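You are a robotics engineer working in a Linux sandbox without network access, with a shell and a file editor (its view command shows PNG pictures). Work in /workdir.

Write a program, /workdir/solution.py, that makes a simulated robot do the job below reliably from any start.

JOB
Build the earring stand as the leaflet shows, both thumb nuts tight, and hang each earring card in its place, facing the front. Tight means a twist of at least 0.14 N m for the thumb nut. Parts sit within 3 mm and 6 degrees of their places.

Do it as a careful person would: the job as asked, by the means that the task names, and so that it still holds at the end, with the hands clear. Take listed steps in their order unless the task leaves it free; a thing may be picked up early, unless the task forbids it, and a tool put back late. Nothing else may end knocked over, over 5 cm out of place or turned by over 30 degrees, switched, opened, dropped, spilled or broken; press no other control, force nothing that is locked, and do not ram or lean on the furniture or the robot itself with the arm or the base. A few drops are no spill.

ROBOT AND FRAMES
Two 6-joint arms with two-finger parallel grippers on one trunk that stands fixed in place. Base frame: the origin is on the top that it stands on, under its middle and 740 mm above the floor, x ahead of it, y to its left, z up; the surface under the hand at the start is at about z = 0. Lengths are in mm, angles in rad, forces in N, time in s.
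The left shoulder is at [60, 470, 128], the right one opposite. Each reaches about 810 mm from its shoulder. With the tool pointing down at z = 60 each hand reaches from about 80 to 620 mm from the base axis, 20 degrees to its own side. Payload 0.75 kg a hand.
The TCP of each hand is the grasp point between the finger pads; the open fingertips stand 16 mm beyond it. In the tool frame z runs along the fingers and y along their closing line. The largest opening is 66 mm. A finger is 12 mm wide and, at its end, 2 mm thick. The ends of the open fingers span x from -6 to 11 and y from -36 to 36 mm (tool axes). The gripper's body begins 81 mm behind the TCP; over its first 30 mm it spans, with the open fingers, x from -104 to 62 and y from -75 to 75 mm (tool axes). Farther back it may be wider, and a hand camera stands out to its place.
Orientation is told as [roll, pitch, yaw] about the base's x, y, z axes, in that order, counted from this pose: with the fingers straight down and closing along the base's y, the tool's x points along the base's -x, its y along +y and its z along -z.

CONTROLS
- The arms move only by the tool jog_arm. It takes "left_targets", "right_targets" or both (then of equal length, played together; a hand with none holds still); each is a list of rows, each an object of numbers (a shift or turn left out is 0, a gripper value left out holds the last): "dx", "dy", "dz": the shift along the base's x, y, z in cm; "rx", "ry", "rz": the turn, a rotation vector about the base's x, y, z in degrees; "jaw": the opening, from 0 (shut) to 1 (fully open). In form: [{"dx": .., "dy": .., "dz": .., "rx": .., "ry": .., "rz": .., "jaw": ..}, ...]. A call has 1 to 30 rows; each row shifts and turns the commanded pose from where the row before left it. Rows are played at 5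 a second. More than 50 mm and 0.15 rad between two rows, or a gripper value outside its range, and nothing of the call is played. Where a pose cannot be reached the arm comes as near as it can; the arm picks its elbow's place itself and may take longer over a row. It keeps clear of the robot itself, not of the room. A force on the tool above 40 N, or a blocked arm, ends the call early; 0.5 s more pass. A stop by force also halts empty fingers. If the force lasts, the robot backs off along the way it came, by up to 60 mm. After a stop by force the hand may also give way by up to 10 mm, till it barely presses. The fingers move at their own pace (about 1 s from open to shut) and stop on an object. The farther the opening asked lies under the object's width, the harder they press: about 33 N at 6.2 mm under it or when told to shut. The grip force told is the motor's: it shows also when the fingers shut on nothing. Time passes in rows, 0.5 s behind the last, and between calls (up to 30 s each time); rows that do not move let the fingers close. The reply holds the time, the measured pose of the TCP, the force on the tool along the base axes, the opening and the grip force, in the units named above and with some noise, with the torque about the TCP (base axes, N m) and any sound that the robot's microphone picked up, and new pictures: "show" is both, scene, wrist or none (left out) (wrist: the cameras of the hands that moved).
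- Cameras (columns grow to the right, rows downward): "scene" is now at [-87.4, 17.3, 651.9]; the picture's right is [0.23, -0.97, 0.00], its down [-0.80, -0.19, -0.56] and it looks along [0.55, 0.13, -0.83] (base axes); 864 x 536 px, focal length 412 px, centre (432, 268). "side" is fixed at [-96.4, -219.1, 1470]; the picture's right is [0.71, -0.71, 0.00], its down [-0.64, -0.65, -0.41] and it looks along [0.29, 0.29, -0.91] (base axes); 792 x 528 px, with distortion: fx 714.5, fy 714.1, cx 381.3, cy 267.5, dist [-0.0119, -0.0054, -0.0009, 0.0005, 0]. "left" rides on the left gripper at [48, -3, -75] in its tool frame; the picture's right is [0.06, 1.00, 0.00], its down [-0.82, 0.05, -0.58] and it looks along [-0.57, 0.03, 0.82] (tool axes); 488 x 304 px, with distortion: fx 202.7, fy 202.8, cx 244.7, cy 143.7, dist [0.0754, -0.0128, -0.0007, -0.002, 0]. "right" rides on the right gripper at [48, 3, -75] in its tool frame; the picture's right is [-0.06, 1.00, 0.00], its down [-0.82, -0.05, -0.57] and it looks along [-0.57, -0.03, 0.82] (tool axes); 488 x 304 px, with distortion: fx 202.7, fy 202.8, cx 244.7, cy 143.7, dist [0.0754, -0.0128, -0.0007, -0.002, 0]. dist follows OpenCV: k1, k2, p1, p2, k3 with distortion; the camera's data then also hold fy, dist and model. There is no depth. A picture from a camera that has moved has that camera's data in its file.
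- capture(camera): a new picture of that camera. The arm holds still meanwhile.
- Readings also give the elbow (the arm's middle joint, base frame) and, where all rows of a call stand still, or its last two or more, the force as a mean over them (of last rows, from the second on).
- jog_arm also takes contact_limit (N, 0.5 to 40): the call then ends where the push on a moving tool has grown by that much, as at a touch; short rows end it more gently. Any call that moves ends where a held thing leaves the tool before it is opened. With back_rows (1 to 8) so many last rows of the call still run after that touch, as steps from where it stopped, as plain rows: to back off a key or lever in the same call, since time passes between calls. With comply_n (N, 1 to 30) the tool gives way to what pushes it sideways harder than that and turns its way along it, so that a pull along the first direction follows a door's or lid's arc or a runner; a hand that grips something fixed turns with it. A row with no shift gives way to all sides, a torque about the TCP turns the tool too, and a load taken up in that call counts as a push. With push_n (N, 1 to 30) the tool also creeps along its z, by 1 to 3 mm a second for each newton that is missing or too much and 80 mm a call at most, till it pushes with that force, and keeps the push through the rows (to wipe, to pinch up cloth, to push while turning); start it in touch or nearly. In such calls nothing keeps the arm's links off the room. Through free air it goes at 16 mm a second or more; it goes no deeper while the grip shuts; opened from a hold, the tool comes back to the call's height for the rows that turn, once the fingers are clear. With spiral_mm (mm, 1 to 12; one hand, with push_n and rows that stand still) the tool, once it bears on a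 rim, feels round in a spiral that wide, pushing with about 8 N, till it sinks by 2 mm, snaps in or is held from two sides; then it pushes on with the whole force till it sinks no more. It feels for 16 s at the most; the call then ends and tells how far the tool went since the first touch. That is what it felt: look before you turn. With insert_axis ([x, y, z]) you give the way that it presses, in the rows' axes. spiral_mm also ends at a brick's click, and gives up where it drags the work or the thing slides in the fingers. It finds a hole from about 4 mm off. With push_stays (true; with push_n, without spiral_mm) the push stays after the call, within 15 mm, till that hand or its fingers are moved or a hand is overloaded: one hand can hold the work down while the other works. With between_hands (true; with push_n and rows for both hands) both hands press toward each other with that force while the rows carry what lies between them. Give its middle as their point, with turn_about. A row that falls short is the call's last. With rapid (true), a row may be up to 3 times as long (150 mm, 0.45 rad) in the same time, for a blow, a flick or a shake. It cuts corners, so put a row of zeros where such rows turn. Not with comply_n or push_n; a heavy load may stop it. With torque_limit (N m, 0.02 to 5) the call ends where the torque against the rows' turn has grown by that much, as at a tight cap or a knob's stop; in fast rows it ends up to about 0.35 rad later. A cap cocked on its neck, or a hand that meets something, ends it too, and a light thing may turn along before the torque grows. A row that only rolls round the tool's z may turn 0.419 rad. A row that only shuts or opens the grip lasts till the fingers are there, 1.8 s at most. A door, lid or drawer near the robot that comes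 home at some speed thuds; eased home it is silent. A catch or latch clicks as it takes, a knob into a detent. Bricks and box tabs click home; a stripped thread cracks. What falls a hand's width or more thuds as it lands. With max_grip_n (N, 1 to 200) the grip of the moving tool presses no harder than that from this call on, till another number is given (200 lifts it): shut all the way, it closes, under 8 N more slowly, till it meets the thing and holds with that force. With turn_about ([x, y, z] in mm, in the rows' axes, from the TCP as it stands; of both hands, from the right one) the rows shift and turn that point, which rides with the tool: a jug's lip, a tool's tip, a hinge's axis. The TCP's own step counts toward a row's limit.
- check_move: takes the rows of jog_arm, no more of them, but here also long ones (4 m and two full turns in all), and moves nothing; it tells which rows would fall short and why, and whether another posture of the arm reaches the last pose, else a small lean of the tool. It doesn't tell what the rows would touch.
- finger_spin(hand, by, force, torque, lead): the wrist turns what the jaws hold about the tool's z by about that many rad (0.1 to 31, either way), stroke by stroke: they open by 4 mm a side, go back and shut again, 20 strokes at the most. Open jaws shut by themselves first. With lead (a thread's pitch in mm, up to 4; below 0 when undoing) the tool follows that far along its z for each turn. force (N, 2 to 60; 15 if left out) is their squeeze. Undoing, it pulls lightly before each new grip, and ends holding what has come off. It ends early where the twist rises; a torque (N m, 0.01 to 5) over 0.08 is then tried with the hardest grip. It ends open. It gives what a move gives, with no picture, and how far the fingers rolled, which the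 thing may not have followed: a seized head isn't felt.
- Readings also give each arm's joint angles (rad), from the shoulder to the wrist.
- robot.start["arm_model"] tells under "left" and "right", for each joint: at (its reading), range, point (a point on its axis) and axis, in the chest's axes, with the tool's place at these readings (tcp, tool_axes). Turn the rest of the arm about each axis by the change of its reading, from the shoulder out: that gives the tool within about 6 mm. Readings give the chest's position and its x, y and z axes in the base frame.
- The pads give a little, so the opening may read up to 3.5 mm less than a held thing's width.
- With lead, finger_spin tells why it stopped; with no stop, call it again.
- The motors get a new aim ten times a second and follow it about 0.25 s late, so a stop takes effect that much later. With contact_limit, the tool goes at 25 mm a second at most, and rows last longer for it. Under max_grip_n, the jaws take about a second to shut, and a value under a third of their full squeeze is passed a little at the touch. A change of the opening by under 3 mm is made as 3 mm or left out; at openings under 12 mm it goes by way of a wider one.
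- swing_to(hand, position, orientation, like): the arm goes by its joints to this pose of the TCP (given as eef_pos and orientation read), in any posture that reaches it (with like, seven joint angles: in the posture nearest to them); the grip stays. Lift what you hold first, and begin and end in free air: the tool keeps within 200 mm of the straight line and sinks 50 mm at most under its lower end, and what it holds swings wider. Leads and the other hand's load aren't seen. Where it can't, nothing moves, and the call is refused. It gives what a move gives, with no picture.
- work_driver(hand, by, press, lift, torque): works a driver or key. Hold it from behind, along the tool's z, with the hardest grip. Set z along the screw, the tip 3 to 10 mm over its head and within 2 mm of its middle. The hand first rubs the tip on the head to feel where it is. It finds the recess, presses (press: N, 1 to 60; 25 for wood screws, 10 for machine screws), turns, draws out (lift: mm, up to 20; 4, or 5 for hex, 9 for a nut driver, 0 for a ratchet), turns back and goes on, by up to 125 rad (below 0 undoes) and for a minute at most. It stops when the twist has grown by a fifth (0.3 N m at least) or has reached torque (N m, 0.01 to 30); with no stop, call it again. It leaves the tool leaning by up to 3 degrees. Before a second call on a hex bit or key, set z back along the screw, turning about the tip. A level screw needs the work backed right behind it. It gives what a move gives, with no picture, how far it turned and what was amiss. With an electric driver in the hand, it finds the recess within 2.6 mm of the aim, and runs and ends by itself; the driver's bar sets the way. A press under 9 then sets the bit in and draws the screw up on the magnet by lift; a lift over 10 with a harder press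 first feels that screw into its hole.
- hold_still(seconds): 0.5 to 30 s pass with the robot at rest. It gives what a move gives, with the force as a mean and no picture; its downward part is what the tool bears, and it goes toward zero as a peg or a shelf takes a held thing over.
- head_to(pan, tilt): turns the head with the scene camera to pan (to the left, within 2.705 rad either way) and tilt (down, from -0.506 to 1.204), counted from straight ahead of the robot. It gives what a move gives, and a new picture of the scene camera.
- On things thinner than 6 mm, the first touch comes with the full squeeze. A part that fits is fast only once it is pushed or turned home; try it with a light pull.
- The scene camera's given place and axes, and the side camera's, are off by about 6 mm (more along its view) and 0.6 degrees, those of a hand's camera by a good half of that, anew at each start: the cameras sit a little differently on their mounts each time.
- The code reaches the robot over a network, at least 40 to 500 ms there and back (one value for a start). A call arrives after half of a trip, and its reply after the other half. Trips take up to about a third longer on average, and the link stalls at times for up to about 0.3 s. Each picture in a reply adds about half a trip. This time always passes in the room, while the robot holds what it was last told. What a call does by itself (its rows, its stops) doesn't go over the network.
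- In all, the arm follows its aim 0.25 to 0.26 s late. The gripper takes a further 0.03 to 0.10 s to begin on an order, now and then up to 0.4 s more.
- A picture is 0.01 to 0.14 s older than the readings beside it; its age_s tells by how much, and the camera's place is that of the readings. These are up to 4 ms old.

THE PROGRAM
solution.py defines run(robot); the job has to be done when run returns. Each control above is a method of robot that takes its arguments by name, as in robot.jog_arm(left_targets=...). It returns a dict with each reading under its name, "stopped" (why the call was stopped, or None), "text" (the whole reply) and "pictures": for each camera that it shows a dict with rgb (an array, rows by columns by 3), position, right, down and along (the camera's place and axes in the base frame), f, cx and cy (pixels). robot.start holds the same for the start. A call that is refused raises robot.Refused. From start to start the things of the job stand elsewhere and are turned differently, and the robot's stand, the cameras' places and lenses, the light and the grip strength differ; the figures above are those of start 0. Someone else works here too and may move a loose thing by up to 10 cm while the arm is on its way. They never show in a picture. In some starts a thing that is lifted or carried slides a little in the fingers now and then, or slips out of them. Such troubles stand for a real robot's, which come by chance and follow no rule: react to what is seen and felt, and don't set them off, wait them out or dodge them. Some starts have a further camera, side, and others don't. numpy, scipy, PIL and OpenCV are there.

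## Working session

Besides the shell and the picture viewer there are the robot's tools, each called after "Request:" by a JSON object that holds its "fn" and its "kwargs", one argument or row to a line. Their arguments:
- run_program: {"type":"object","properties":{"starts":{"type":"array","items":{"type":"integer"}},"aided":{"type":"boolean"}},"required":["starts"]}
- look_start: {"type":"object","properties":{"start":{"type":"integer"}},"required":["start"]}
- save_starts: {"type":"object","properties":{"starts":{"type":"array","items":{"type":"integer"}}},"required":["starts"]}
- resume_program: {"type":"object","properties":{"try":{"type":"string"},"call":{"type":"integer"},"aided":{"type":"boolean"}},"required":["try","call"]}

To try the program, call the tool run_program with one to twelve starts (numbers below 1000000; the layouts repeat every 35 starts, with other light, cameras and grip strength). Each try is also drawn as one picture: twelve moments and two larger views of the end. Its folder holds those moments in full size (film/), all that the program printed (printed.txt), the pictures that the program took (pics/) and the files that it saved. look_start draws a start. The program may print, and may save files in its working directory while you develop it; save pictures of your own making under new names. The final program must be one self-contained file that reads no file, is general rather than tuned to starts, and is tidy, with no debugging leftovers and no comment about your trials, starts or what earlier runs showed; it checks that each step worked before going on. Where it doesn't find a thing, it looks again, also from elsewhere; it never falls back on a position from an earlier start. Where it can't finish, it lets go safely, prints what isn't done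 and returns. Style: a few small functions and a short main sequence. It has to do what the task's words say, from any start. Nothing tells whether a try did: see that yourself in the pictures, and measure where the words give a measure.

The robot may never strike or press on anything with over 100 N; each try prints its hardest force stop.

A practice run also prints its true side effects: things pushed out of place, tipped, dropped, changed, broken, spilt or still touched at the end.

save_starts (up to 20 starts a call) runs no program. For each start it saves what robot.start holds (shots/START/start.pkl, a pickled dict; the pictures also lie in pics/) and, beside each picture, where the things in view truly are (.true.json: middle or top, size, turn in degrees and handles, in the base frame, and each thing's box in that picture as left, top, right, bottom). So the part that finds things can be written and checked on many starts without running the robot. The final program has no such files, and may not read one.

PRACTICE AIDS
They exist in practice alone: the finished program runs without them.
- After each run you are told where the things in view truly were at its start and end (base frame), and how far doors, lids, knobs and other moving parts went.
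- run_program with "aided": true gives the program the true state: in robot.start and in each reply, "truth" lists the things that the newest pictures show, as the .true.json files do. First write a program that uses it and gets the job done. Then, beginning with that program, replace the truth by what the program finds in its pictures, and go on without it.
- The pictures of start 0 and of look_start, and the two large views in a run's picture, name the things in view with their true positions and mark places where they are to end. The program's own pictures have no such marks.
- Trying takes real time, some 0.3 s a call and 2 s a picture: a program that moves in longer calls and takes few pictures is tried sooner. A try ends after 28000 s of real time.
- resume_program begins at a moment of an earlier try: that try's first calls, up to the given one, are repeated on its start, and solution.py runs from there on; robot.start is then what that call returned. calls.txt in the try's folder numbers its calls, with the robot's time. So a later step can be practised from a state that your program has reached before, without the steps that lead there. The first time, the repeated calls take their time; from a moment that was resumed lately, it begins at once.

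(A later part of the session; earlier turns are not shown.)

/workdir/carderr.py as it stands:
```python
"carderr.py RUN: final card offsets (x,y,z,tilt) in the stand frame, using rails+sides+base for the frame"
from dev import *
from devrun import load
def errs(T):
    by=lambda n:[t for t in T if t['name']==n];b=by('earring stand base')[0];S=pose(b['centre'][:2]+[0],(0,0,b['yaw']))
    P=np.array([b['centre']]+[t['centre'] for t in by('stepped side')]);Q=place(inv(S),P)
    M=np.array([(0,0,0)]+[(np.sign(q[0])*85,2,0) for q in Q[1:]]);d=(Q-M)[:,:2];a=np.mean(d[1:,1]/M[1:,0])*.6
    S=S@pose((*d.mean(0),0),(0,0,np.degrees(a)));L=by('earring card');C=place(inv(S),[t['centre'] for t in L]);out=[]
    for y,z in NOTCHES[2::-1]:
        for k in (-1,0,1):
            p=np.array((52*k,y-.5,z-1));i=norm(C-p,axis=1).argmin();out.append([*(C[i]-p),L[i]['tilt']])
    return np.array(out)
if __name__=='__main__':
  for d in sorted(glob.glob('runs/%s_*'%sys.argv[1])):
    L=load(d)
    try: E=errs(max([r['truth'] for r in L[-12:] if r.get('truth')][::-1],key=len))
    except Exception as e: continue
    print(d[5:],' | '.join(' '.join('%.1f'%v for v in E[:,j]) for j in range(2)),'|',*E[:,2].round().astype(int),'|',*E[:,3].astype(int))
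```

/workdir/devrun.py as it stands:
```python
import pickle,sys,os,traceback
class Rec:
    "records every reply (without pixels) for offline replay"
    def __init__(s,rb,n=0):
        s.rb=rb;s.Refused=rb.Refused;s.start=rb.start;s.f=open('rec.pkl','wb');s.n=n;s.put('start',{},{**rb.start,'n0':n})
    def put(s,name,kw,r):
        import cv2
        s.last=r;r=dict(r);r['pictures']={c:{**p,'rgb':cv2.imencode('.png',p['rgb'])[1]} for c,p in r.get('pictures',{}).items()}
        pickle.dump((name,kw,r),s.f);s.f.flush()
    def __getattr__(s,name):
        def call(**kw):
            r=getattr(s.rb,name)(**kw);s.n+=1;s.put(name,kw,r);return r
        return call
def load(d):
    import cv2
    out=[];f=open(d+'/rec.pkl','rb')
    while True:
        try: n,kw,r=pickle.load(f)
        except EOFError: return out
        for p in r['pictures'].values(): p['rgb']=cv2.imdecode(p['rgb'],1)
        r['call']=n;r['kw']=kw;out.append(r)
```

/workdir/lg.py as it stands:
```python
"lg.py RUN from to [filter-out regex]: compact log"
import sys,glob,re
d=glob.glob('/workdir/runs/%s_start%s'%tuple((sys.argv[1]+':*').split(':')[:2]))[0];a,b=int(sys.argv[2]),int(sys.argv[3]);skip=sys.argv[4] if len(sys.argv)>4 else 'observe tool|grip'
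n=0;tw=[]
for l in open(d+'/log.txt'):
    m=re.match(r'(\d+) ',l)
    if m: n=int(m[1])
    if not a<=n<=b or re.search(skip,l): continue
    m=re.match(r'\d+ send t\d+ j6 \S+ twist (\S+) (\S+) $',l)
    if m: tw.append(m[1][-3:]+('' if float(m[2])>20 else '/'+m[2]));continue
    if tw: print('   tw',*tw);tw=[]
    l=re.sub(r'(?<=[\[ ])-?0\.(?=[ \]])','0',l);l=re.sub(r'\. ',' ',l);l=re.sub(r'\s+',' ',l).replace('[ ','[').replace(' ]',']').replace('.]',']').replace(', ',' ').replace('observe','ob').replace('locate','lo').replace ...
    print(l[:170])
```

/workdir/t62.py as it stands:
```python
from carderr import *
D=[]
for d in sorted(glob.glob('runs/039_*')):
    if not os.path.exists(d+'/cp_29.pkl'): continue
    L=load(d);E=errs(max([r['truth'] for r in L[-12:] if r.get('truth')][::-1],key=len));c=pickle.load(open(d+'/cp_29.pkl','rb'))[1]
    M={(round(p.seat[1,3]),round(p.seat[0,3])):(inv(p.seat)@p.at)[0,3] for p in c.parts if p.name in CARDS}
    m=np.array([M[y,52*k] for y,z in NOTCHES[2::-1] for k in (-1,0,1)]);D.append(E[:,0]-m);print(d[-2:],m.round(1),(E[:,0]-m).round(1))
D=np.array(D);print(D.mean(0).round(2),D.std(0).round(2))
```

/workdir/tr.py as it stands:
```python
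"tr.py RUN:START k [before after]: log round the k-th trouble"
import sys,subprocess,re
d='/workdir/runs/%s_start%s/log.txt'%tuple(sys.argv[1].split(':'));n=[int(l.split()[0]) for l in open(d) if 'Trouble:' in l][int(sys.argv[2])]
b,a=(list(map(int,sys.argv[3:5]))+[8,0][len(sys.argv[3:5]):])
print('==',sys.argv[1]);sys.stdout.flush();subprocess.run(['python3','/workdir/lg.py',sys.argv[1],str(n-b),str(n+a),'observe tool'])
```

Request:
{"fn": "run_program", "kwargs": {
  "starts": [47,48,49,50,51,52,53,54,55,56,57,58],
  "aided": true
}}

```text
start 47: the program ran to its end; ended at 1408 s after 632 calls; force stops 0; side effects: none; picture: runs/042_start47/film.png
truly, at the start (base frame, mm): earring stand base middle [381.0, 253.0, 18.0], turned -81.0 degrees; stepped side middle [308.0, 568.0, 84.0], turned -93.0 degrees; stepped side middle [306.0, 528.0, 84.0], turned -93.0 degrees; card rail middle [293.0, 415.0, 32.0], turned -3.0 degrees; card rail middle [294.0, 441.0, 32.0], turned -3.0 degrees; card rail middle [295.0, 467.0, 32.0], turned -3.0 degrees; stall sign middle [296.0, 493.0, 45.0], turned -3.0 degrees; earring card middle [417.0, 13.0, 31.0], turned -95.0 degrees; earring card middle [366.0, 73.0, 31.0], turned -95.0 degrees; earring card middle [469.0, -47.0, 31.0], turned -95.0 degrees; earring card middle [357.0, -38.0, 31.0], turned -95.0 degrees; earring card middle [422.0, 69.0, 31.0], turned -95.0 degrees; earring card middle [473.0, 8.0, 31.0], turned -95.0 degrees; earring card middle [413.0, -43.0, 31.0], turned -95.0 degrees; earring card middle [361.0, 17.0, 31.0], turned -95.0 degrees; earring card middle [478.0, 64.0, 31.0], turned -95.0 degrees
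truly, at the end (base frame, mm): earring stand base middle [381.0, 249.0, 18.0], turned -80.0 degrees; stepped side middle [369.0, 333.0, 84.0], turned -80.0 degrees; stepped side middle [397.0, 165.0, 84.0], turned -80.0 degrees; card rail middle [357.0, 244.0, 74.0], turned -80.0 degrees; card rail middle [394.0, 252.0, 102.0], turned -80.0 degrees; card rail middle [432.0, 258.0, 130.0], turned -80.0 degrees; stall sign middle [458.0, 262.0, 171.0], turned -80.0 degrees; earring card middle [348.0, 296.0, 61.0], turned -80.0 degrees; earring card middle [424.0, 308.0, 117.0], turned -80.0 degrees; earring card middle [366.0, 193.0, 61.0], turned -80.0 degrees; earring card middle [385.0, 303.0, 89.0], turned -80.0 degrees; earring card middle [394.0, 251.0, 89.0], turned -80.0 degrees; earring card middle [403.0, 200.0, 89.0], turned -80.0 degrees; earring card middle [441.0, 205.0, 117.0], turned -80.0 degrees; earring card middle [432.0, 258.0, 117.0], turned -80.0 degrees; earring card middle [357.0, 244.0, 61.0], turned -80.0 degrees
['DONE', 'side 1.0/0 rail 1.0/0 sign 0.6/0 card 1.8/1']

start 48: the program ran to its end; ended at 1313 s after 603 calls; force stops 0; side effects: none; picture: runs/042_start48/film.png
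truly, at the start (base frame, mm): earring stand base middle [190.0, 166.0, 18.0], turned 101.0 degrees; stepped side middle [379.0, 512.0, 84.0], turned -81.0 degrees; stepped side middle [385.0, 472.0, 84.0], turned -81.0 degrees; card rail middle [395.0, 358.0, 32.0], turned 9.0 degrees; card rail middle [391.0, 384.0, 32.0], turned 9.0 degrees; card rail middle [387.0, 410.0, 32.0], turned 9.0 degrees; stall sign middle [383.0, 435.0, 45.0], turned 9.0 degrees; earring card middle [414.0, 57.0, 31.0], turned -101.0 degrees; earring card middle [370.0, 123.0, 31.0], turned -101.0 degrees; earring card middle [458.0, -9.0, 31.0], turned -101.0 degrees; earring card middle [348.0, 13.0, 31.0], turned -101.0 degrees; earring card middle [425.0, 112.0, 31.0], turned -101.0 degrees; earring card middle [469.0, 46.0, 31.0], turned -101.0 degrees; earring card middle [403.0, 2.0, 31.0], turned -101.0 degrees; earring card middle [359.0, 68.0, 31.0], turned -101.0 degrees; earring card middle [480.0, 101.0, 31.0], turned -101.0 degrees
truly, at the end (base frame, mm): earring stand base middle [186.0, 174.0, 18.0], turned 104.0 degrees; stepped side middle [205.0, 91.0, 84.0], turned 103.0 degrees; stepped side middle [164.0, 256.0, 84.0], turned 104.0 degrees; card rail middle [209.0, 180.0, 74.0], turned -76.0 degrees; card rail middle [173.0, 171.0, 102.0], turned -76.0 degrees; card rail middle [136.0, 162.0, 130.0], turned -76.0 degrees; stall sign middle [110.0, 155.0, 171.0], turned -76.0 degrees; earring card middle [222.0, 129.0, 61.0], turned 104.0 degrees; earring card middle [149.0, 112.0, 117.0], turned 104.0 degrees; earring card middle [197.0, 230.0, 61.0], turned 104.0 degrees; earring card middle [185.0, 121.0, 89.0], turned 104.0 degrees; earring card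 middle [173.0, 170.0, 89.0], turned 104.0 degrees; earring card middle [161.0, 221.0, 89.0], turned 104.0 degrees; earring card middle [124.0, 211.0, 117.0], turned 104.0 degrees; earring card middle [136.0, 161.0, 117.0], turned 104.0 degrees; earring card middle [210.0, 179.0, 61.0], turned 104.0 degrees
['DONE', 'side 0.5/0 rail 0.7/0 sign 0.3/0 card 1.1/1']

start 49: the program ran to its end; ended at 1256 s after 646 calls; force stops 0; side effects: none; picture: runs/042_start49/film.png
truly, at the start (base frame, mm): earring stand base middle [269.0, 210.0, 18.0], turned -177.0 degrees; stepped side middle [413.0, 518.0, 84.0], turned -93.0 degrees; stepped side middle [411.0, 478.0, 84.0], turned -93.0 degrees; card rail middle [397.0, 364.0, 32.0], turned -3.0 degrees; card rail middle [399.0, 390.0, 32.0], turned -3.0 degrees; card rail middle [400.0, 416.0, 32.0], turned -3.0 degrees; stall sign middle [401.0, 442.0, 45.0], turned -3.0 degrees; earring card middle [421.0, -20.0, 31.0], turned -95.0 degrees; earring card middle [370.0, 40.0, 31.0], turned -95.0 degrees; earring card middle [472.0, -81.0, 31.0], turned -95.0 degrees; earring card middle [360.0, -71.0, 31.0], turned -95.0 degrees; earring card middle [425.0, 36.0, 31.0], turned -95.0 degrees; earring card middle [476.0, -25.0, 31.0], turned -95.0 degrees; earring card middle [416.0, -76.0, 31.0], turned -95.0 degrees; earring card middle [365.0, -15.0, 31.0], turned -95.0 degrees; earring card middle [481.0, 31.0, 31.0], turned -95.0 degrees
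truly, at the end (base frame, mm): earring stand base middle [258.0, 214.0, 18.0], turned -175.0 degrees; stepped side middle [342.0, 220.0, 84.0], turned -175.0 degrees; stepped side middle [173.0, 205.0, 84.0], turned -175.0 degrees; card rail middle [256.0, 238.0, 74.0], turned 5.0 degrees; card rail middle [259.0, 201.0, 102.0], turned 5.0 degrees; card rail middle [262.0, 163.0, 130.0], turned 5.0 degrees; stall sign middle [265.0, 137.0, 171.0], turned 5.0 degrees; earring card middle [307.0, 243.0, 61.0], turned -175.0 degrees; earring card middle [315.0, 168.0, 117.0], turned -175.0 degrees; earring card middle [203.0, 234.0, 61.0], turned -175.0 degrees; earring card middle [310.0, 206.0, 89.0], turned -175.0 degrees; earring card middle [259.0, 201.0, 89.0], turned -175.0 degrees; earring card middle [207.0, 196.0, 89.0], turned -175.0 degrees; earring card middle [209.0, 159.0, 117.0], turned -175.0 degrees; earring card middle [263.0, 163.0, 117.0], turned -175.0 degrees; earring card middle [255.0, 239.0, 61.0], turned -175.0 degrees
['DONE', 'side 1.0/0 rail 1.0/0 sign 0.7/0 card 1.9/1']

start 50: the program ran to its end; ended at 1355 s after 635 calls; force stops 0; side effects: none; picture: runs/042_start50/film.png
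truly, at the start (base frame, mm): earring stand base middle [292.0, 204.0, 18.0], turned -95.0 degrees; stepped side middle [302.0, 511.0, 84.0], turned -92.0 degrees; stepped side middle [301.0, 471.0, 84.0], turned -92.0 degrees; card rail middle [290.0, 357.0, 32.0], turned -2.0 degrees; card rail middle [291.0, 383.0, 32.0], turned -2.0 degrees; card rail middle [292.0, 409.0, 32.0], turned -2.0 degrees; stall sign middle [292.0, 435.0, 45.0], turned -2.0 degrees; earring card middle [381.0, -37.0, 31.0], turned -97.0 degrees; earring card middle [333.0, 26.0, 31.0], turned -97.0 degrees; earring card middle [430.0, -100.0, 31.0], turned -97.0 degrees; earring card middle [319.0, -85.0, 31.0], turned -97.0 degrees; earring card middle [389.0, 19.0, 31.0], turned -97.0 degrees; earring card middle [437.0, -44.0, 31.0], turned -97.0 degrees; earring card middle [374.0, -92.0, 31.0], turned -97.0 degrees; earring card middle [326.0, -30.0, 31.0], turned -97.0 degrees; earring card middle [444.0, 11.0, 31.0], turned -97.0 degrees
truly, at the end (base frame, mm): earring stand base middle [288.0, 203.0, 18.0], turned -95.0 degrees; stepped side middle [297.0, 288.0, 84.0], turned -95.0 degrees; stepped side middle [281.0, 118.0, 84.0], turned -95.0 degrees; card rail middle [263.0, 206.0, 74.0], turned -95.0 degrees; card rail middle [301.0, 202.0, 102.0], turned -95.0 degrees; card rail middle [339.0, 199.0, 130.0], turned -95.0 degrees; stall sign middle [365.0, 197.0, 171.0], turned -96.0 degrees; earring card middle [268.0, 258.0, 61.0], turned -95.0 degrees; earring card middle [343.0, 251.0, 117.0], turned -95.0 degrees; earring card middle [258.0, 153.0, 61.0], turned -95.0 degrees; earring card middle [305.0, 255.0, 89.0], turned -95.0 degrees; earring card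 middle [300.0, 203.0, 89.0], turned -95.0 degrees; earring card middle [295.0, 150.0, 89.0], turned -95.0 degrees; earring card middle [333.0, 145.0, 117.0], turned -95.0 degrees; earring card middle [338.0, 198.0, 117.0], turned -95.0 degrees; earring card middle [263.0, 205.0, 61.0], turned -95.0 degrees
['DONE', 'side 1.6/0 rail 1.4/0 sign 1.1/0 card 2.5/1']

start 51: the program ran to its end; ended at 1303 s after 708 calls; force stops 0; side effects: none; picture: runs/042_start51/film.png
truly, at the start (base frame, mm): earring stand base middle [389.0, 194.0, 18.0], turned 17.0 degrees; stepped side middle [363.0, 514.0, 84.0], turned -92.0 degrees; stepped side middle [362.0, 474.0, 84.0], turned -92.0 degrees; card rail middle [351.0, 360.0, 32.0], turned -2.0 degrees; card rail middle [351.0, 386.0, 32.0], turned -2.0 degrees; card rail middle [352.0, 412.0, 32.0], turned -2.0 degrees; stall sign middle [353.0, 438.0, 45.0], turned -2.0 degrees; earring card middle [416.0, -39.0, 31.0], turned -96.0 degrees; earring card middle [366.0, 23.0, 31.0], turned -96.0 degrees; earring card middle [465.0, -101.0, 31.0], turned -96.0 degrees; earring card middle [354.0, -88.0, 31.0], turned -96.0 degrees; earring card middle [422.0, 17.0, 31.0], turned -96.0 degrees; earring card middle [472.0, -45.0, 31.0], turned -96.0 degrees; earring card middle [410.0, -95.0, 31.0], turned -96.0 degrees; earring card middle [360.0, -33.0, 31.0], turned -96.0 degrees; earring card middle [478.0, 11.0, 31.0], turned -96.0 degrees
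truly, at the end (base frame, mm): earring stand base middle [361.0, 218.0, 18.0], turned 23.0 degrees; stepped side middle [282.0, 186.0, 84.0], turned 23.0 degrees; stepped side middle [438.0, 254.0, 84.0], turned 24.0 degrees; card rail middle [371.0, 196.0, 74.0], turned -156.0 degrees; card rail middle [356.0, 231.0, 102.0], turned 24.0 degrees; card rail middle [340.0, 266.0, 130.0], turned 24.0 degrees; stall sign middle [330.0, 290.0, 171.0], turned 23.0 degrees; earring card middle [323.0, 175.0, 61.0], turned 24.0 degrees; earring card middle [294.0, 245.0, 117.0], turned 24.0 degrees; earring card middle [418.0, 217.0, 61.0], turned 24.0 degrees; earring card middle [309.0, 210.0, 89.0], turned 24.0 degrees; earring card middle [356.0, 231.0, 89.0], turned 24.0 degrees; earring card middle [404.0, 252.0, 89.0], turned 24.0 degrees; earring card middle [388.0, 286.0, 117.0], turned 24.0 degrees; earring card middle [340.0, 265.0, 117.0], turned 24.0 degrees; earring card middle [371.0, 196.0, 61.0], turned 24.0 degrees
['DONE', 'side 1.1/0 rail 0.7/0 sign 0.6/0 card 1.3/1']

start 52: the program ran to its end; ended at 1320 s after 660 calls; force stops 0; side effects: none; picture: runs/042_start52/film.png
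truly, at the start (base frame, mm): earring stand base middle [354.0, 229.0, 18.0], turned -91.0 degrees; stepped side middle [285.0, 542.0, 84.0], turned -95.0 degrees; stepped side middle [281.0, 502.0, 84.0], turned -95.0 degrees; card rail middle [263.0, 389.0, 32.0], turned -5.0 degrees; card rail middle [266.0, 415.0, 32.0], turned -5.0 degrees; card rail middle [268.0, 441.0, 32.0], turned -5.0 degrees; stall sign middle [270.0, 467.0, 45.0], turned -5.0 degrees; earring card middle [381.0, 5.0, 31.0], turned -91.0 degrees; earring card middle [326.0, 63.0, 31.0], turned -91.0 degrees; earring card middle [436.0, -52.0, 31.0], turned -91.0 degrees; earring card middle [324.0, -49.0, 31.0], turned -91.0 degrees; earring card middle [382.0, 61.0, 31.0], turned -91.0 degrees; earring card middle [437.0, 4.0, 31.0], turned -91.0 degrees; earring card middle [380.0, -51.0, 31.0], turned -91.0 degrees; earring card middle [325.0, 7.0, 31.0], turned -91.0 degrees; earring card middle [438.0, 60.0, 31.0], turned -91.0 degrees
truly, at the end (base frame, mm): earring stand base middle [354.0, 229.0, 18.0], turned -91.0 degrees; stepped side middle [359.0, 314.0, 84.0], turned -91.0 degrees; stepped side middle [354.0, 144.0, 84.0], turned -91.0 degrees; card rail middle [330.0, 229.0, 74.0], turned -91.0 degrees; card rail middle [368.0, 229.0, 102.0], turned -91.0 degrees; card rail middle [406.0, 227.0, 130.0], turned -91.0 degrees; stall sign middle [433.0, 227.0, 171.0], turned -91.0 degrees; earring card middle [331.0, 281.0, 61.0], turned -91.0 degrees; earring card middle [407.0, 280.0, 117.0], turned -91.0 degrees; earring card middle [329.0, 177.0, 61.0], turned -91.0 degrees; earring card middle [369.0, 281.0, 89.0], turned -91.0 degrees; earring card middle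 [368.0, 229.0, 89.0], turned -91.0 degrees; earring card middle [367.0, 176.0, 89.0], turned -91.0 degrees; earring card middle [405.0, 175.0, 117.0], turned -91.0 degrees; earring card middle [406.0, 227.0, 117.0], turned -91.0 degrees; earring card middle [330.0, 229.0, 61.0], turned -91.0 degrees
['DONE', 'side 1.5/0 rail 1.1/0 sign 1.2/0 card 1.2/2']

start 53: the program ran to its end; ended at 1271 s after 706 calls; force stops 0; side effects: none; picture: runs/042_start53/film.png
truly, at the start (base frame, mm): earring stand base middle [423.0, 195.0, 18.0], turned -90.0 degrees; stepped side middle [354.0, 512.0, 84.0], turned -96.0 degrees; stepped side middle [350.0, 473.0, 84.0], turned -96.0 degrees; card rail middle [330.0, 360.0, 32.0], turned -6.0 degrees; card rail middle [332.0, 386.0, 32.0], turned -6.0 degrees; card rail middle [335.0, 412.0, 32.0], turned -6.0 degrees; stall sign middle [338.0, 438.0, 45.0], turned -6.0 degrees; earring card middle [438.0, -47.0, 31.0], turned -90.0 degrees; earring card middle [382.0, 9.0, 31.0], turned -90.0 degrees; earring card middle [495.0, -102.0, 31.0], turned -90.0 degrees; earring card middle [383.0, -103.0, 31.0], turned -90.0 degrees; earring card middle [438.0, 9.0, 31.0], turned -90.0 degrees; earring card middle [494.0, -46.0, 31.0], turned -90.0 degrees; earring card middle [439.0, -103.0, 31.0], turned -90.0 degrees; earring card middle [382.0, -47.0, 31.0], turned -90.0 degrees; earring card middle [494.0, 10.0, 31.0], turned -90.0 degrees
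truly, at the end (base frame, mm): earring stand base middle [415.0, 200.0, 18.0], turned -91.0 degrees; stepped side middle [419.0, 285.0, 84.0], turned -91.0 degrees; stepped side middle [415.0, 115.0, 84.0], turned -91.0 degrees; card rail middle [391.0, 200.0, 74.0], turned -91.0 degrees; card rail middle [429.0, 200.0, 102.0], turned -91.0 degrees; card rail middle [467.0, 199.0, 130.0], turned -91.0 degrees; stall sign middle [493.0, 199.0, 171.0], turned -91.0 degrees; earring card middle [391.0, 251.0, 61.0], turned -91.0 degrees; earring card middle [468.0, 250.0, 117.0], turned -91.0 degrees; earring card middle [389.0, 149.0, 61.0], turned -91.0 degrees; earring card middle [429.0, 251.0, 89.0], turned -91.0 degrees; earring card middle [428.0, 199.0, 89.0], turned -91.0 degrees; earring card middle [427.0, 147.0, 89.0], turned -91.0 degrees; earring card middle [465.0, 147.0, 117.0], turned -91.0 degrees; earring card middle [467.0, 198.0, 117.0], turned -91.0 degrees; earring card middle [390.0, 200.0, 61.0], turned -91.0 degrees
['DONE', 'side 0.5/0 rail 0.4/0 sign 0.4/0 card 1.5/1']

start 54: the program ran to its end; ended at 1281 s after 620 calls; force stops 0; side effects: none; picture: runs/042_start54/film.png
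truly, at the start (base frame, mm): earring stand base middle [367.0, 173.0, 18.0], turned -180.0 degrees; stepped side middle [424.0, 464.0, 84.0], turned -94.0 degrees; stepped side middle [421.0, 424.0, 84.0], turned -94.0 degrees; card rail middle [405.0, 311.0, 32.0], turned -4.0 degrees; card rail middle [407.0, 337.0, 32.0], turned -4.0 degrees; card rail middle [409.0, 363.0, 32.0], turned -4.0 degrees; stall sign middle [410.0, 388.0, 45.0], turned -4.0 degrees; earring card middle [419.0, -29.0, 31.0], turned -101.0 degrees; earring card middle [375.0, 37.0, 31.0], turned -101.0 degrees; earring card middle [463.0, -94.0, 31.0], turned -101.0 degrees; earring card middle [353.0, -73.0, 31.0], turned -101.0 degrees; earring card middle [430.0, 26.0, 31.0], turned -101.0 degrees; earring card middle [474.0, -39.0, 31.0], turned -101.0 degrees; earring card middle [408.0, -84.0, 31.0], turned -101.0 degrees; earring card middle [364.0, -18.0, 31.0], turned -101.0 degrees; earring card middle [485.0, 16.0, 31.0], turned -101.0 degrees
truly, at the end (base frame, mm): earring stand base middle [359.0, 177.0, 18.0], turned -176.0 degrees; stepped side middle [444.0, 181.0, 84.0], turned -176.0 degrees; stepped side middle [274.0, 169.0, 84.0], turned -176.0 degrees; card rail middle [357.0, 201.0, 74.0], turned 4.0 degrees; card rail middle [360.0, 163.0, 102.0], turned 4.0 degrees; card rail middle [362.0, 125.0, 130.0], turned 4.0 degrees; stall sign middle [364.0, 99.0, 171.0], turned 4.0 degrees; earring card middle [410.0, 205.0, 61.0], turned -176.0 degrees; earring card middle [415.0, 129.0, 117.0], turned -176.0 degrees; earring card middle [304.0, 198.0, 61.0], turned -176.0 degrees; earring card middle [413.0, 167.0, 89.0], turned -176.0 degrees; earring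 card middle [360.0, 163.0, 89.0], turned -176.0 degrees; earring card middle [308.0, 160.0, 89.0], turned -176.0 degrees; earring card middle [311.0, 122.0, 117.0], turned -176.0 degrees; earring card middle [364.0, 125.0, 117.0], turned -176.0 degrees; earring card middle [357.0, 201.0, 61.0], turned -176.0 degrees
['DONE', 'side 0.4/0 rail 0.6/0 sign 0.5/0 card 1.5/1']

start 55: the program ran to its end; ended at 1267 s after 636 calls; force stops 0; side effects: none; picture: runs/042_start55/film.png
truly, at the start (base frame, mm): earring stand base middle [345.0, 184.0, 18.0], turned -86.0 degrees; stepped side middle [282.0, 501.0, 84.0], turned -78.0 degrees; stepped side middle [291.0, 462.0, 84.0], turned -78.0 degrees; card rail middle [306.0, 348.0, 32.0], turned 12.0 degrees; card rail middle [301.0, 374.0, 32.0], turned 12.0 degrees; card rail middle [295.0, 399.0, 32.0], turned 12.0 degrees; stall sign middle [290.0, 425.0, 45.0], turned 12.0 degrees; earring card middle [415.0, -37.0, 31.0], turned -94.0 degrees; earring card middle [363.0, 23.0, 31.0], turned -94.0 degrees; earring card middle [468.0, -96.0, 31.0], turned -94.0 degrees; earring card middle [356.0, -89.0, 31.0], turned -94.0 degrees; earring card middle [419.0, 19.0, 31.0], turned -94.0 degrees; earring card middle [471.0, -40.0, 31.0], turned -94.0 degrees; earring card middle [412.0, -92.0, 31.0], turned -94.0 degrees; earring card middle [359.0, -33.0, 31.0], turned -94.0 degrees; earring card middle [475.0, 16.0, 31.0], turned -94.0 degrees
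truly, at the end (base frame, mm): earring stand base middle [342.0, 188.0, 18.0], turned -87.0 degrees; stepped side middle [340.0, 273.0, 84.0], turned -87.0 degrees; stepped side middle [349.0, 103.0, 84.0], turned -87.0 degrees; card rail middle [319.0, 187.0, 74.0], turned -87.0 degrees; card rail middle [356.0, 189.0, 102.0], turned -87.0 degrees; card rail middle [394.0, 190.0, 130.0], turned -87.0 degrees; stall sign middle [420.0, 192.0, 171.0], turned -87.0 degrees; earring card middle [315.0, 238.0, 61.0], turned -87.0 degrees; earring card middle [391.0, 243.0, 117.0], turned -87.0 degrees; earring card middle [321.0, 134.0, 61.0], turned -87.0 degrees; earring card middle [353.0, 240.0, 89.0], turned -87.0 degrees; earring card middle [356.0, 189.0, 89.0], turned -87.0 degrees; earring card middle [359.0, 137.0, 89.0], turned -87.0 degrees; earring card middle [397.0, 138.0, 117.0], turned -87.0 degrees; earring card middle [394.0, 190.0, 117.0], turned -87.0 degrees; earring card middle [318.0, 185.0, 61.0], turned -87.0 degrees
['3:a nut is not where it was', 'DONE', 'side 0.6/0 rail 1.0/0 sign 0.1/0 card 1.8/2']

start 56: the program ran to its end; ended at 1569 s after 717 calls; force stops 0; side effects: none; picture: runs/042_start56/film.png
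truly, at the start (base frame, mm): earring stand base middle [279.0, 196.0, 18.0], turned -171.0 degrees; stepped side middle [294.0, 501.0, 84.0], turned -86.0 degrees; stepped side middle [296.0, 462.0, 84.0], turned -86.0 degrees; card rail middle [296.0, 347.0, 32.0], turned 4.0 degrees; card rail middle [295.0, 373.0, 32.0], turned 4.0 degrees; card rail middle [293.0, 399.0, 32.0], turned 4.0 degrees; stall sign middle [291.0, 425.0, 45.0], turned 4.0 degrees; earring card middle [413.0, -10.0, 31.0], turned -92.0 degrees; earring card middle [358.0, 47.0, 31.0], turned -92.0 degrees; earring card middle [467.0, -68.0, 31.0], turned -92.0 degrees; earring card middle [355.0, -65.0, 31.0], turned -92.0 degrees; earring card middle [414.0, 46.0, 31.0], turned -92.0 degrees; earring card middle [469.0, -12.0, 31.0], turned -92.0 degrees; earring card middle [411.0, -66.0, 31.0], turned -92.0 degrees; earring card middle [357.0, -9.0, 31.0], turned -92.0 degrees; earring card middle [470.0, 44.0, 31.0], turned -92.0 degrees
truly, at the end (base frame, mm): earring stand base middle [278.0, 195.0, 18.0], turned -170.0 degrees; stepped side middle [362.0, 208.0, 84.0], turned -170.0 degrees; stepped side middle [194.0, 179.0, 84.0], turned -170.0 degrees; card rail middle [274.0, 219.0, 74.0], turned 10.0 degrees; card rail middle [280.0, 182.0, 102.0], turned 10.0 degrees; card rail middle [286.0, 145.0, 130.0], turned 10.0 degrees; stall sign middle [291.0, 119.0, 171.0], turned 10.0 degrees; earring card middle [326.0, 229.0, 61.0], turned -170.0 degrees; earring card middle [339.0, 154.0, 117.0], turned -170.0 degrees; earring card middle [222.0, 211.0, 61.0], turned -170.0 degrees; earring card middle [331.0, 191.0, 89.0], turned -170.0 degrees; earring card middle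 [280.0, 182.0, 89.0], turned -170.0 degrees; earring card middle [230.0, 174.0, 89.0], turned -170.0 degrees; earring card middle [235.0, 136.0, 117.0], turned -170.0 degrees; earring card middle [287.0, 145.0, 117.0], turned -170.0 degrees; earring card middle [273.0, 220.0, 61.0], turned -170.0 degrees
['DONE', 'side 1.0/0 rail 1.6/0 sign 1.0/0 card 1.6/1']

start 57: the program ran to its end; ended at 1238 s after 699 calls; force stops 0; side effects: none; picture: runs/042_start57/film.png
truly, at the start (base frame, mm): earring stand base middle [375.0, 192.0, 18.0], turned -97.0 degrees; stepped side middle [398.0, 501.0, 84.0], turned -89.0 degrees; stepped side middle [399.0, 461.0, 84.0], turned -89.0 degrees; card rail middle [392.0, 347.0, 32.0], turned 1.0 degrees; card rail middle [392.0, 373.0, 32.0], turned 1.0 degrees; card rail middle [391.0, 399.0, 32.0], turned 1.0 degrees; stall sign middle [391.0, 425.0, 45.0], turned 1.0 degrees; earring card middle [408.0, -33.0, 31.0], turned -94.0 degrees; earring card middle [356.0, 27.0, 31.0], turned -94.0 degrees; earring card middle [460.0, -93.0, 31.0], turned -94.0 degrees; earring card middle [348.0, -85.0, 31.0], turned -94.0 degrees; earring card middle [412.0, 23.0, 31.0], turned -94.0 degrees; earring card middle [464.0, -37.0, 31.0], turned -94.0 degrees; earring card middle [404.0, -89.0, 31.0], turned -94.0 degrees; earring card middle [352.0, -29.0, 31.0], turned -94.0 degrees; earring card middle [468.0, 19.0, 31.0], turned -94.0 degrees
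truly, at the end (base frame, mm): earring stand base middle [373.0, 187.0, 18.0], turned -95.0 degrees; stepped side middle [382.0, 271.0, 84.0], turned -95.0 degrees; stepped side middle [366.0, 102.0, 84.0], turned -95.0 degrees; card rail middle [348.0, 188.0, 74.0], turned 85.0 degrees; card rail middle [386.0, 186.0, 102.0], turned -95.0 degrees; card rail middle [424.0, 182.0, 130.0], turned -95.0 degrees; stall sign middle [449.0, 180.0, 171.0], turned -95.0 degrees; earring card middle [352.0, 241.0, 61.0], turned -95.0 degrees; earring card middle [428.0, 234.0, 117.0], turned -95.0 degrees; earring card middle [343.0, 138.0, 61.0], turned -95.0 degrees; earring card middle [391.0, 238.0, 89.0], turned -95.0 degrees; earring card middle [386.0, 185.0, 89.0], turned -95.0 degrees; earring card middle [381.0, 134.0, 89.0], turned -95.0 degrees; earring card middle [418.0, 128.0, 117.0], turned -95.0 degrees; earring card middle [423.0, 181.0, 117.0], turned -95.0 degrees; earring card middle [348.0, 190.0, 61.0], turned -95.0 degrees
['DONE', 'side 1.6/0 rail 1.5/0 sign 1.7/0 card 3.2/3']

start 58: the program ran to its end; ended at 1201 s after 611 calls; force stops 0; side effects: none; picture: runs/042_start58/film.png
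truly, at the start (base frame, mm): earring stand base middle [343.0, 199.0, 18.0], turned 174.0 degrees; stepped side middle [305.0, 521.0, 84.0], turned -92.0 degrees; stepped side middle [304.0, 481.0, 84.0], turned -92.0 degrees; card rail middle [292.0, 368.0, 32.0], turned -2.0 degrees; card rail middle [293.0, 394.0, 32.0], turned -2.0 degrees; card rail middle [294.0, 420.0, 32.0], turned -2.0 degrees; stall sign middle [295.0, 446.0, 45.0], turned -2.0 degrees; earring card middle [386.0, -20.0, 31.0], turned -83.0 degrees; earring card middle [323.0, 29.0, 31.0], turned -83.0 degrees; earring card middle [448.0, -69.0, 31.0], turned -83.0 degrees; earring card middle [337.0, -83.0, 31.0], turned -83.0 degrees; earring card middle [379.0, 35.0, 31.0], turned -83.0 degrees; earring card middle [441.0, -13.0, 31.0], turned -83.0 degrees; earring card middle [393.0, -76.0, 31.0], turned -83.0 degrees; earring card middle [330.0, -27.0, 31.0], turned -83.0 degrees; earring card middle [435.0, 42.0, 31.0], turned -83.0 degrees
truly, at the end (base frame, mm): earring stand base middle [340.0, 203.0, 18.0], turned 174.0 degrees; stepped side middle [425.0, 192.0, 84.0], turned 174.0 degrees; stepped side middle [256.0, 211.0, 84.0], turned 174.0 degrees; card rail middle [344.0, 227.0, 74.0], turned -6.0 degrees; card rail middle [340.0, 190.0, 102.0], turned -6.0 degrees; card rail middle [335.0, 152.0, 130.0], turned -6.0 degrees; stall sign middle [332.0, 126.0, 171.0], turned -6.0 degrees; earring card middle [394.0, 222.0, 61.0], turned 174.0 degrees; earring card middle [387.0, 147.0, 117.0], turned 174.0 degrees; earring card middle [292.0, 233.0, 61.0], turned 174.0 degrees; earring card middle [392.0, 184.0, 89.0], turned 174.0 degrees; earring card middle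 [339.0, 190.0, 89.0], turned 174.0 degrees; earring card middle [288.0, 196.0, 89.0], turned 174.0 degrees; earring card middle [283.0, 158.0, 117.0], turned 174.0 degrees; earring card middle [336.0, 152.0, 117.0], turned 174.0 degrees; earring card middle [343.0, 228.0, 61.0], turned 174.0 degrees
['DONE', 'side 1.3/0 rail 1.7/0 sign 0.6/0 card 1.7/2']
```

```bash
cd /workdir && export OMP_NUM_THREADS=1 OPENBLAS_NUM_THREADS=1; python3 carderr.py 042 | cut -d'|' -f1,4; sed -i 's/039_\*/042_*/' t62.py; python3 t62.py | tail -3; for s in 47 48 49 50 51 52 53 54 55 56 57 58; do echo -n "$s grip $(grep -m1 'grip (0, 200)' runs/042_start$s/log.txt | awk '{print $NF}'): "; awk '/STEP/{s=$3} /TRUE base/{printf "s%s@%s%s%s%s%s%s ", s,$1,$5,$6,$7,$8,$9}' runs/042_start$s/log.txt; echo; done; python3 tr.py 042:55 0 4 0
```

```text
042_start47 0.8 -0.5 1.2 -0.8 -0.0 -0.2 -0.1 0.7 0.5 | 1 1 1 1 1 1 1 1 0
042_start48 0.8 -0.5 -1.0 0.9 -0.7 -0.3 -0.3 -0.9 -0.2 | 1 1 1 1 1 1 0 0 0
042_start49 -1.2 -0.9 1.2 0.5 -0.3 -0.0 0.2 0.4 0.6 | 1 1 1 1 1 1 0 0 0
042_start50 -0.8 0.5 1.7 -1.3 -1.0 0.2 -0.9 0.3 0.6 | 1 1 1 1 1 1 1 1 0
042_start51 1.3 -0.6 -0.2 1.2 0.6 1.0 0.2 0.6 0.0 | 1 0 0 1 1 1 0 0 0
042_start52 -0.3 0.8 0.8 -0.3 -0.3 0.7 0.6 0.6 0.6 | 2 1 1 2 2 1 1 1 0
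042_start53 0.9 0.9 -0.0 0.7 0.7 0.8 1.5 0.6 -0.4 | 1 1 1 1 1 1 1 1 0
042_start54 -0.6 -1.4 -0.4 -1.3 -0.1 -0.0 -0.9 0.2 1.3 | 1 1 1 1 1 1 0 0 0
042_start55 -0.4 0.7 0.7 0.6 -0.3 -0.3 0.6 1.6 0.7 | 2 2 1 1 1 1 1 1 0
042_start56 -1.2 -0.5 0.3 0.3 0.1 -1.3 -1.3 0.5 0.3 | 1 1 1 1 1 1 0 0 0
042_start57 -0.1 1.1 2.4 -0.7 0.5 -0.2 -0.1 -1.0 -0.7 | 3 2 1 2 1 1 1 1 0
042_start58 -0.4 -1.1 0.2 -1.3 0.0 -0.6 0.8 0.2 -0.6 | 2 1 1 1 1 1 0 0 0
57 [ 0.3  0.8  1.7 -0.   0.6 -0.6 -1.  -0.8 -1. ] [-0.4  0.3  0.7 -0.7 -0.1  0.4  0.8 -0.1  0.2]
58 [-0.2 -0.4  0.2 -0.6  0.2 -0.3  0.5  0.5  0.4] [-0.2 -0.7 -0.  -0.7 -0.2 -0.4  0.4 -0.4 -1. ]
[-0.05 -0.05  0.43 -0.15  0.07  0.28  0.33 -0.   -0.16] [0.31 0.27 0.25 0.49 0.28 0.31 0.44 0.37 0.4 ]
47 grip 32.8: 
48 grip 23.9: 
49 grip 25.8: 
50 grip 33.4: 
51 grip 25.9: s14@495[-6.14.-1.] s14@496[-25.4.6.] 
52 grip 30.7: 
53 grip 32.5: 
54 grip 20.6: 
55 grip 33.3: 
56 grip 29.8: 
57 grip 33.0: 
58 grip 20.9: 
== 042:55
   tw .19
168 grip (32,) 32.3 0.1 
169 t350 r3 [273 96 60] err [-0.2 0.8 -2.4] [0.3 0.1 0.1] F [0.8 0.3 -1.0] w 32.3 
169 STEP 3 fit_nut 
170 t356 r23 [286 -11 61] err [1.3 0.5 1.8] [-0.2 -0.3 0.1] F [-0.8 3.2 -0.6] w 40.3 
171 ob stand 0.00 [0 0 0] [0 0 0] 
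171 ob tray 0.81 [0 -0.5 -0.4] [-0.4 -0.1 0] 
171 lo nut table False 0.26/24 [0 0 0 0 0 0] 
171 Trouble: a nut is not where it was 
```

```bash
cd /workdir && export OMP_NUM_THREADS=1 OPENBLAS_NUM_THREADS=1 && python3 lg.py 042:51 491 503; python3 ov.py 042:51 493 495 c=2 s=1 && cp v/a.png v/b.png && python3 ov.py 042:55 171 c=1 s=2 crop=150,100,340,252 && python3 -c "
import cv2,numpy as np
cv2.imwrite('v/a.png',np.hstack([cv2.imread('v/b.png'),cv2.imread('v/a.png')]))"
```

```text
491 ob stand 0.69 [0.7 -0.8 -0.6] [0 0.2 -0.2] 
492 t915 r1 [369 280 225] err [-0.1 0.6 1.7] [-0.2 -0.2 0.4] F [1.8 -1.6 1.2] w 11.0 
493 t917 r5 [369 279 195] err [-0.5 -0.4 1.3] [-0.5 -0.1 0.2] F [0.0 0.3 0.6] w 11.0 
495 TRUE base moved [-6 14 -1] 
495 t919 r3 [367 280 209] err [-1.9 0.6 -6.6] [0.4 0.8 -0.2] F [0.7 0.2 -7.2] w 2.0 
496 TRUE base moved [-25 4 6] 
496 t921 r4 [332 264 220] err [0.7 0.2 -1.1] [0 0 0] F [-0.5 0.7 -1.3] w 1.9 
497 ob stand 0.63 [9 -26.3 1.2] [0 0 -5.5] 
498 t923 r5 [350 300 216] err [0.2 -0.2 2.3] [-0.3 -0.4 -0.1] F [1.4 -1.5 0.0] w 1.9 
499 ob stand 0.68 [20 0.2 0.7] [0.1 0 -0.1] 
500 t925 r3 [333 292 210] err [1.1 0.5 3.3] [-0.3 -0.4 0.4] F [2.0 -0.2 2.9] w 1.9 
501 t926 r1 [333 292 207] err [1.1 0.5 0.4] [-0.3 -0.3 0.2] F [1.2 -0.2 3.0] w 1.9 
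502 t929 r13 [333 292 207] err [1 0.6 14.1] [-1.2 -1.9 -0.1] F [-0.6 1.9 14.5] w 2.0 Traceback (most recent call last):
  File "/workdir/ov.py", line 29, in <module>
    save(tile(ims,int(opt.get('c',2))))
         ~~~~^^^^^^^^^^^^^^^^^^^^^^^^^
  File "/workdir/geo.py", line 36, in tile
    h=max(i.shape[0] for i in ims);w=max(i.shape[1] for i in ims)
ValueError: max() iterable argument is empty
```

View /workdir/v/a.png

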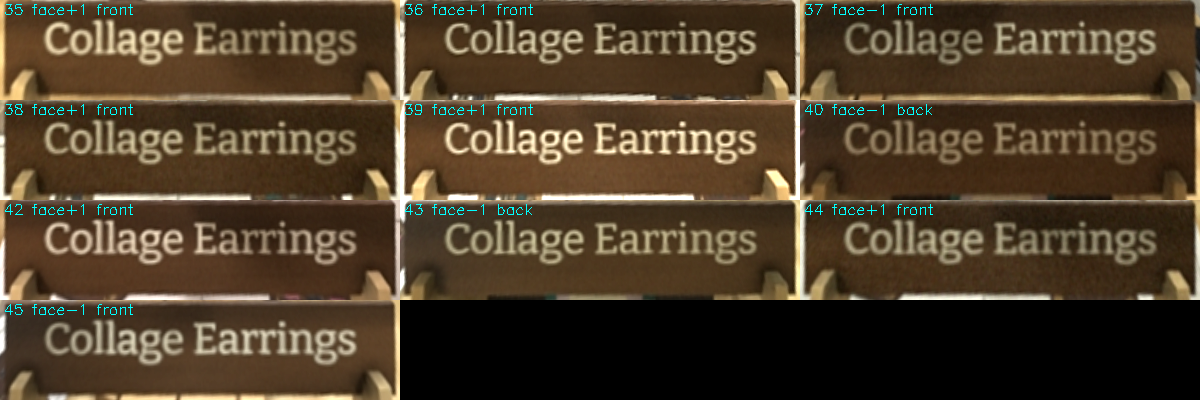

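```bash
cd /workdir && export OMP_NUM_THREADS=1 OPENBLAS_NUM_THREADS=1 && python3 lg.py 042:51 485 490; python3 lg.py 042:51 503 512 ' l t|grip'; grep -h -A4 "STEP \(14\|28\) " runs/042_*/log.txt | grep "locate sign" | cut -c4- | sed 's/ *locate sign stand//' | tr -s ' ' | tr '\n' ';'; python3 ov.py 042:51 487 c=1 s=2 && cp v/a.png v/b.png && python3 ov.py 042:55 171 c=1 s=4 crop=170,100,330,252 && python3 -c "
import cv2,numpy as np
cv2.imwrite('v/a.png',np.hstack([cv2.imread('v/b.png'),cv2.imread('v/a.png')]))"
```

```text
486 t906 r32 [359 312 243] err [-1.1 0.8 2] [0 -0.6 0] F [1.8 -1.1 0.5] w 65.6 
487 ob stand 0.57 [0 -1.5 4.3] [-0.6 0.1 0.1] 
487 lo sign stand True 0.83/174 [0.3 0.9 4.4 7.8 0 0.1] 
488 t911 r19 [320 261 219] err [0.8 0.8 0.6] [0 0 -0.1] F [1.0 0.0 0.4] w 11.0 
489 ob stand 0.61 [0.1 -1.4 -1.2] [-0.2 -0.1 0.3] 
489 lo sign stand True 0.44/137 [0.8 -0.5 0.1 2.9 0 -0.3] 
490 t914 r6 [370 279 223] err [0.2 -0.1 0] [0.2 -0.3 0] F [-2.2 0.0 -1.3] w 11.0 
509 ob stand 0.77 [-0.4 -1 -0.1] [0.1 0.1 0] 
509 lo sign stand True 0.80/145 [0 0.1 0.1 0.4 0.1 0] 
511 ob stand 0.76 [0 -0.3 0.2] [0 0 -0.1] 
511 lo sign stand True 0.80/166 [-0.1 0.1 0.1 0.4 0 0] 
511 STEP 15 fit_card 
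 True 0.70/126 [-0.2 1. 0.7 7. 0. -0.1]; True 0.81/136 [-0. -0. -0.1 0.2 0.1 -0.1]; True 0.77/141 [-0. 0.6 0.2 0.7 0.1 0. ]; True 0.81/142 [-0. 0.3 -0. 0. -0. -0. ]; True 0.91/149 [-0.3 0.6 0. 0.6 0.1 0.1]; True 0.83/138 [-0. 0.2 0. -0.1 0.1 0.2]; True 0.71/138 [ 0. -0.6 -0.1 -0. -0.3 0. ]; True 0.73/138 [-0. -0.1 0.1 0.5 -0.3 0.1]; True 0.83/174 [0.3 0.9 4.4 7.8 0. 0.1]; True 0.80/148 [ 0. -0.1 0.1 -0. 0.1 0.1]; True 0.63/138 [ 0.2 -1. -0.1 0.1 -0.2 0.1]; True 0.69/135 [-0. -0.5 -0. -0. -0.1 0.2]; True 0.84/135 [-0. 0.6 0.2 5.9 -0.1 -0. ]; True 0.91/153 [ 0.2 -0. -0. 0.2 0.1 -0.2]; True 0.72/142 [-0.1 0.7 -0.2 0.4 0.1 0.1]; True 0.80/140 [ 0.1 0.3 -0.1 -0.1 0.2 0.2]; True 0.65/141 [ 0.2 -0.3 0.4 0.1 -0.6 0.3]; True 0.61/150 [-0.1 0.2 0.5 0.9 -0.5 0.3]; True 0.74/123 [-0.2 0.1 0. -6.5 -0.1 -0.1]; True 0.77/137 [ 0.1 0.4 -0.1 -0.2 -0. 0. ]; True 0.84/129 [-0.2 0.4 0.2 6.2 -0.2 0.1]; True 0.91/140 [ 0. 0. -0. 0.1 0. -0. ]; True 0.89/133 [ 0.2 0.5 -0.2 0.5 -0. -0. ]; True 0.91/126 [ 0.1 0.2 -0.1 0.1 0. 0. ];
```

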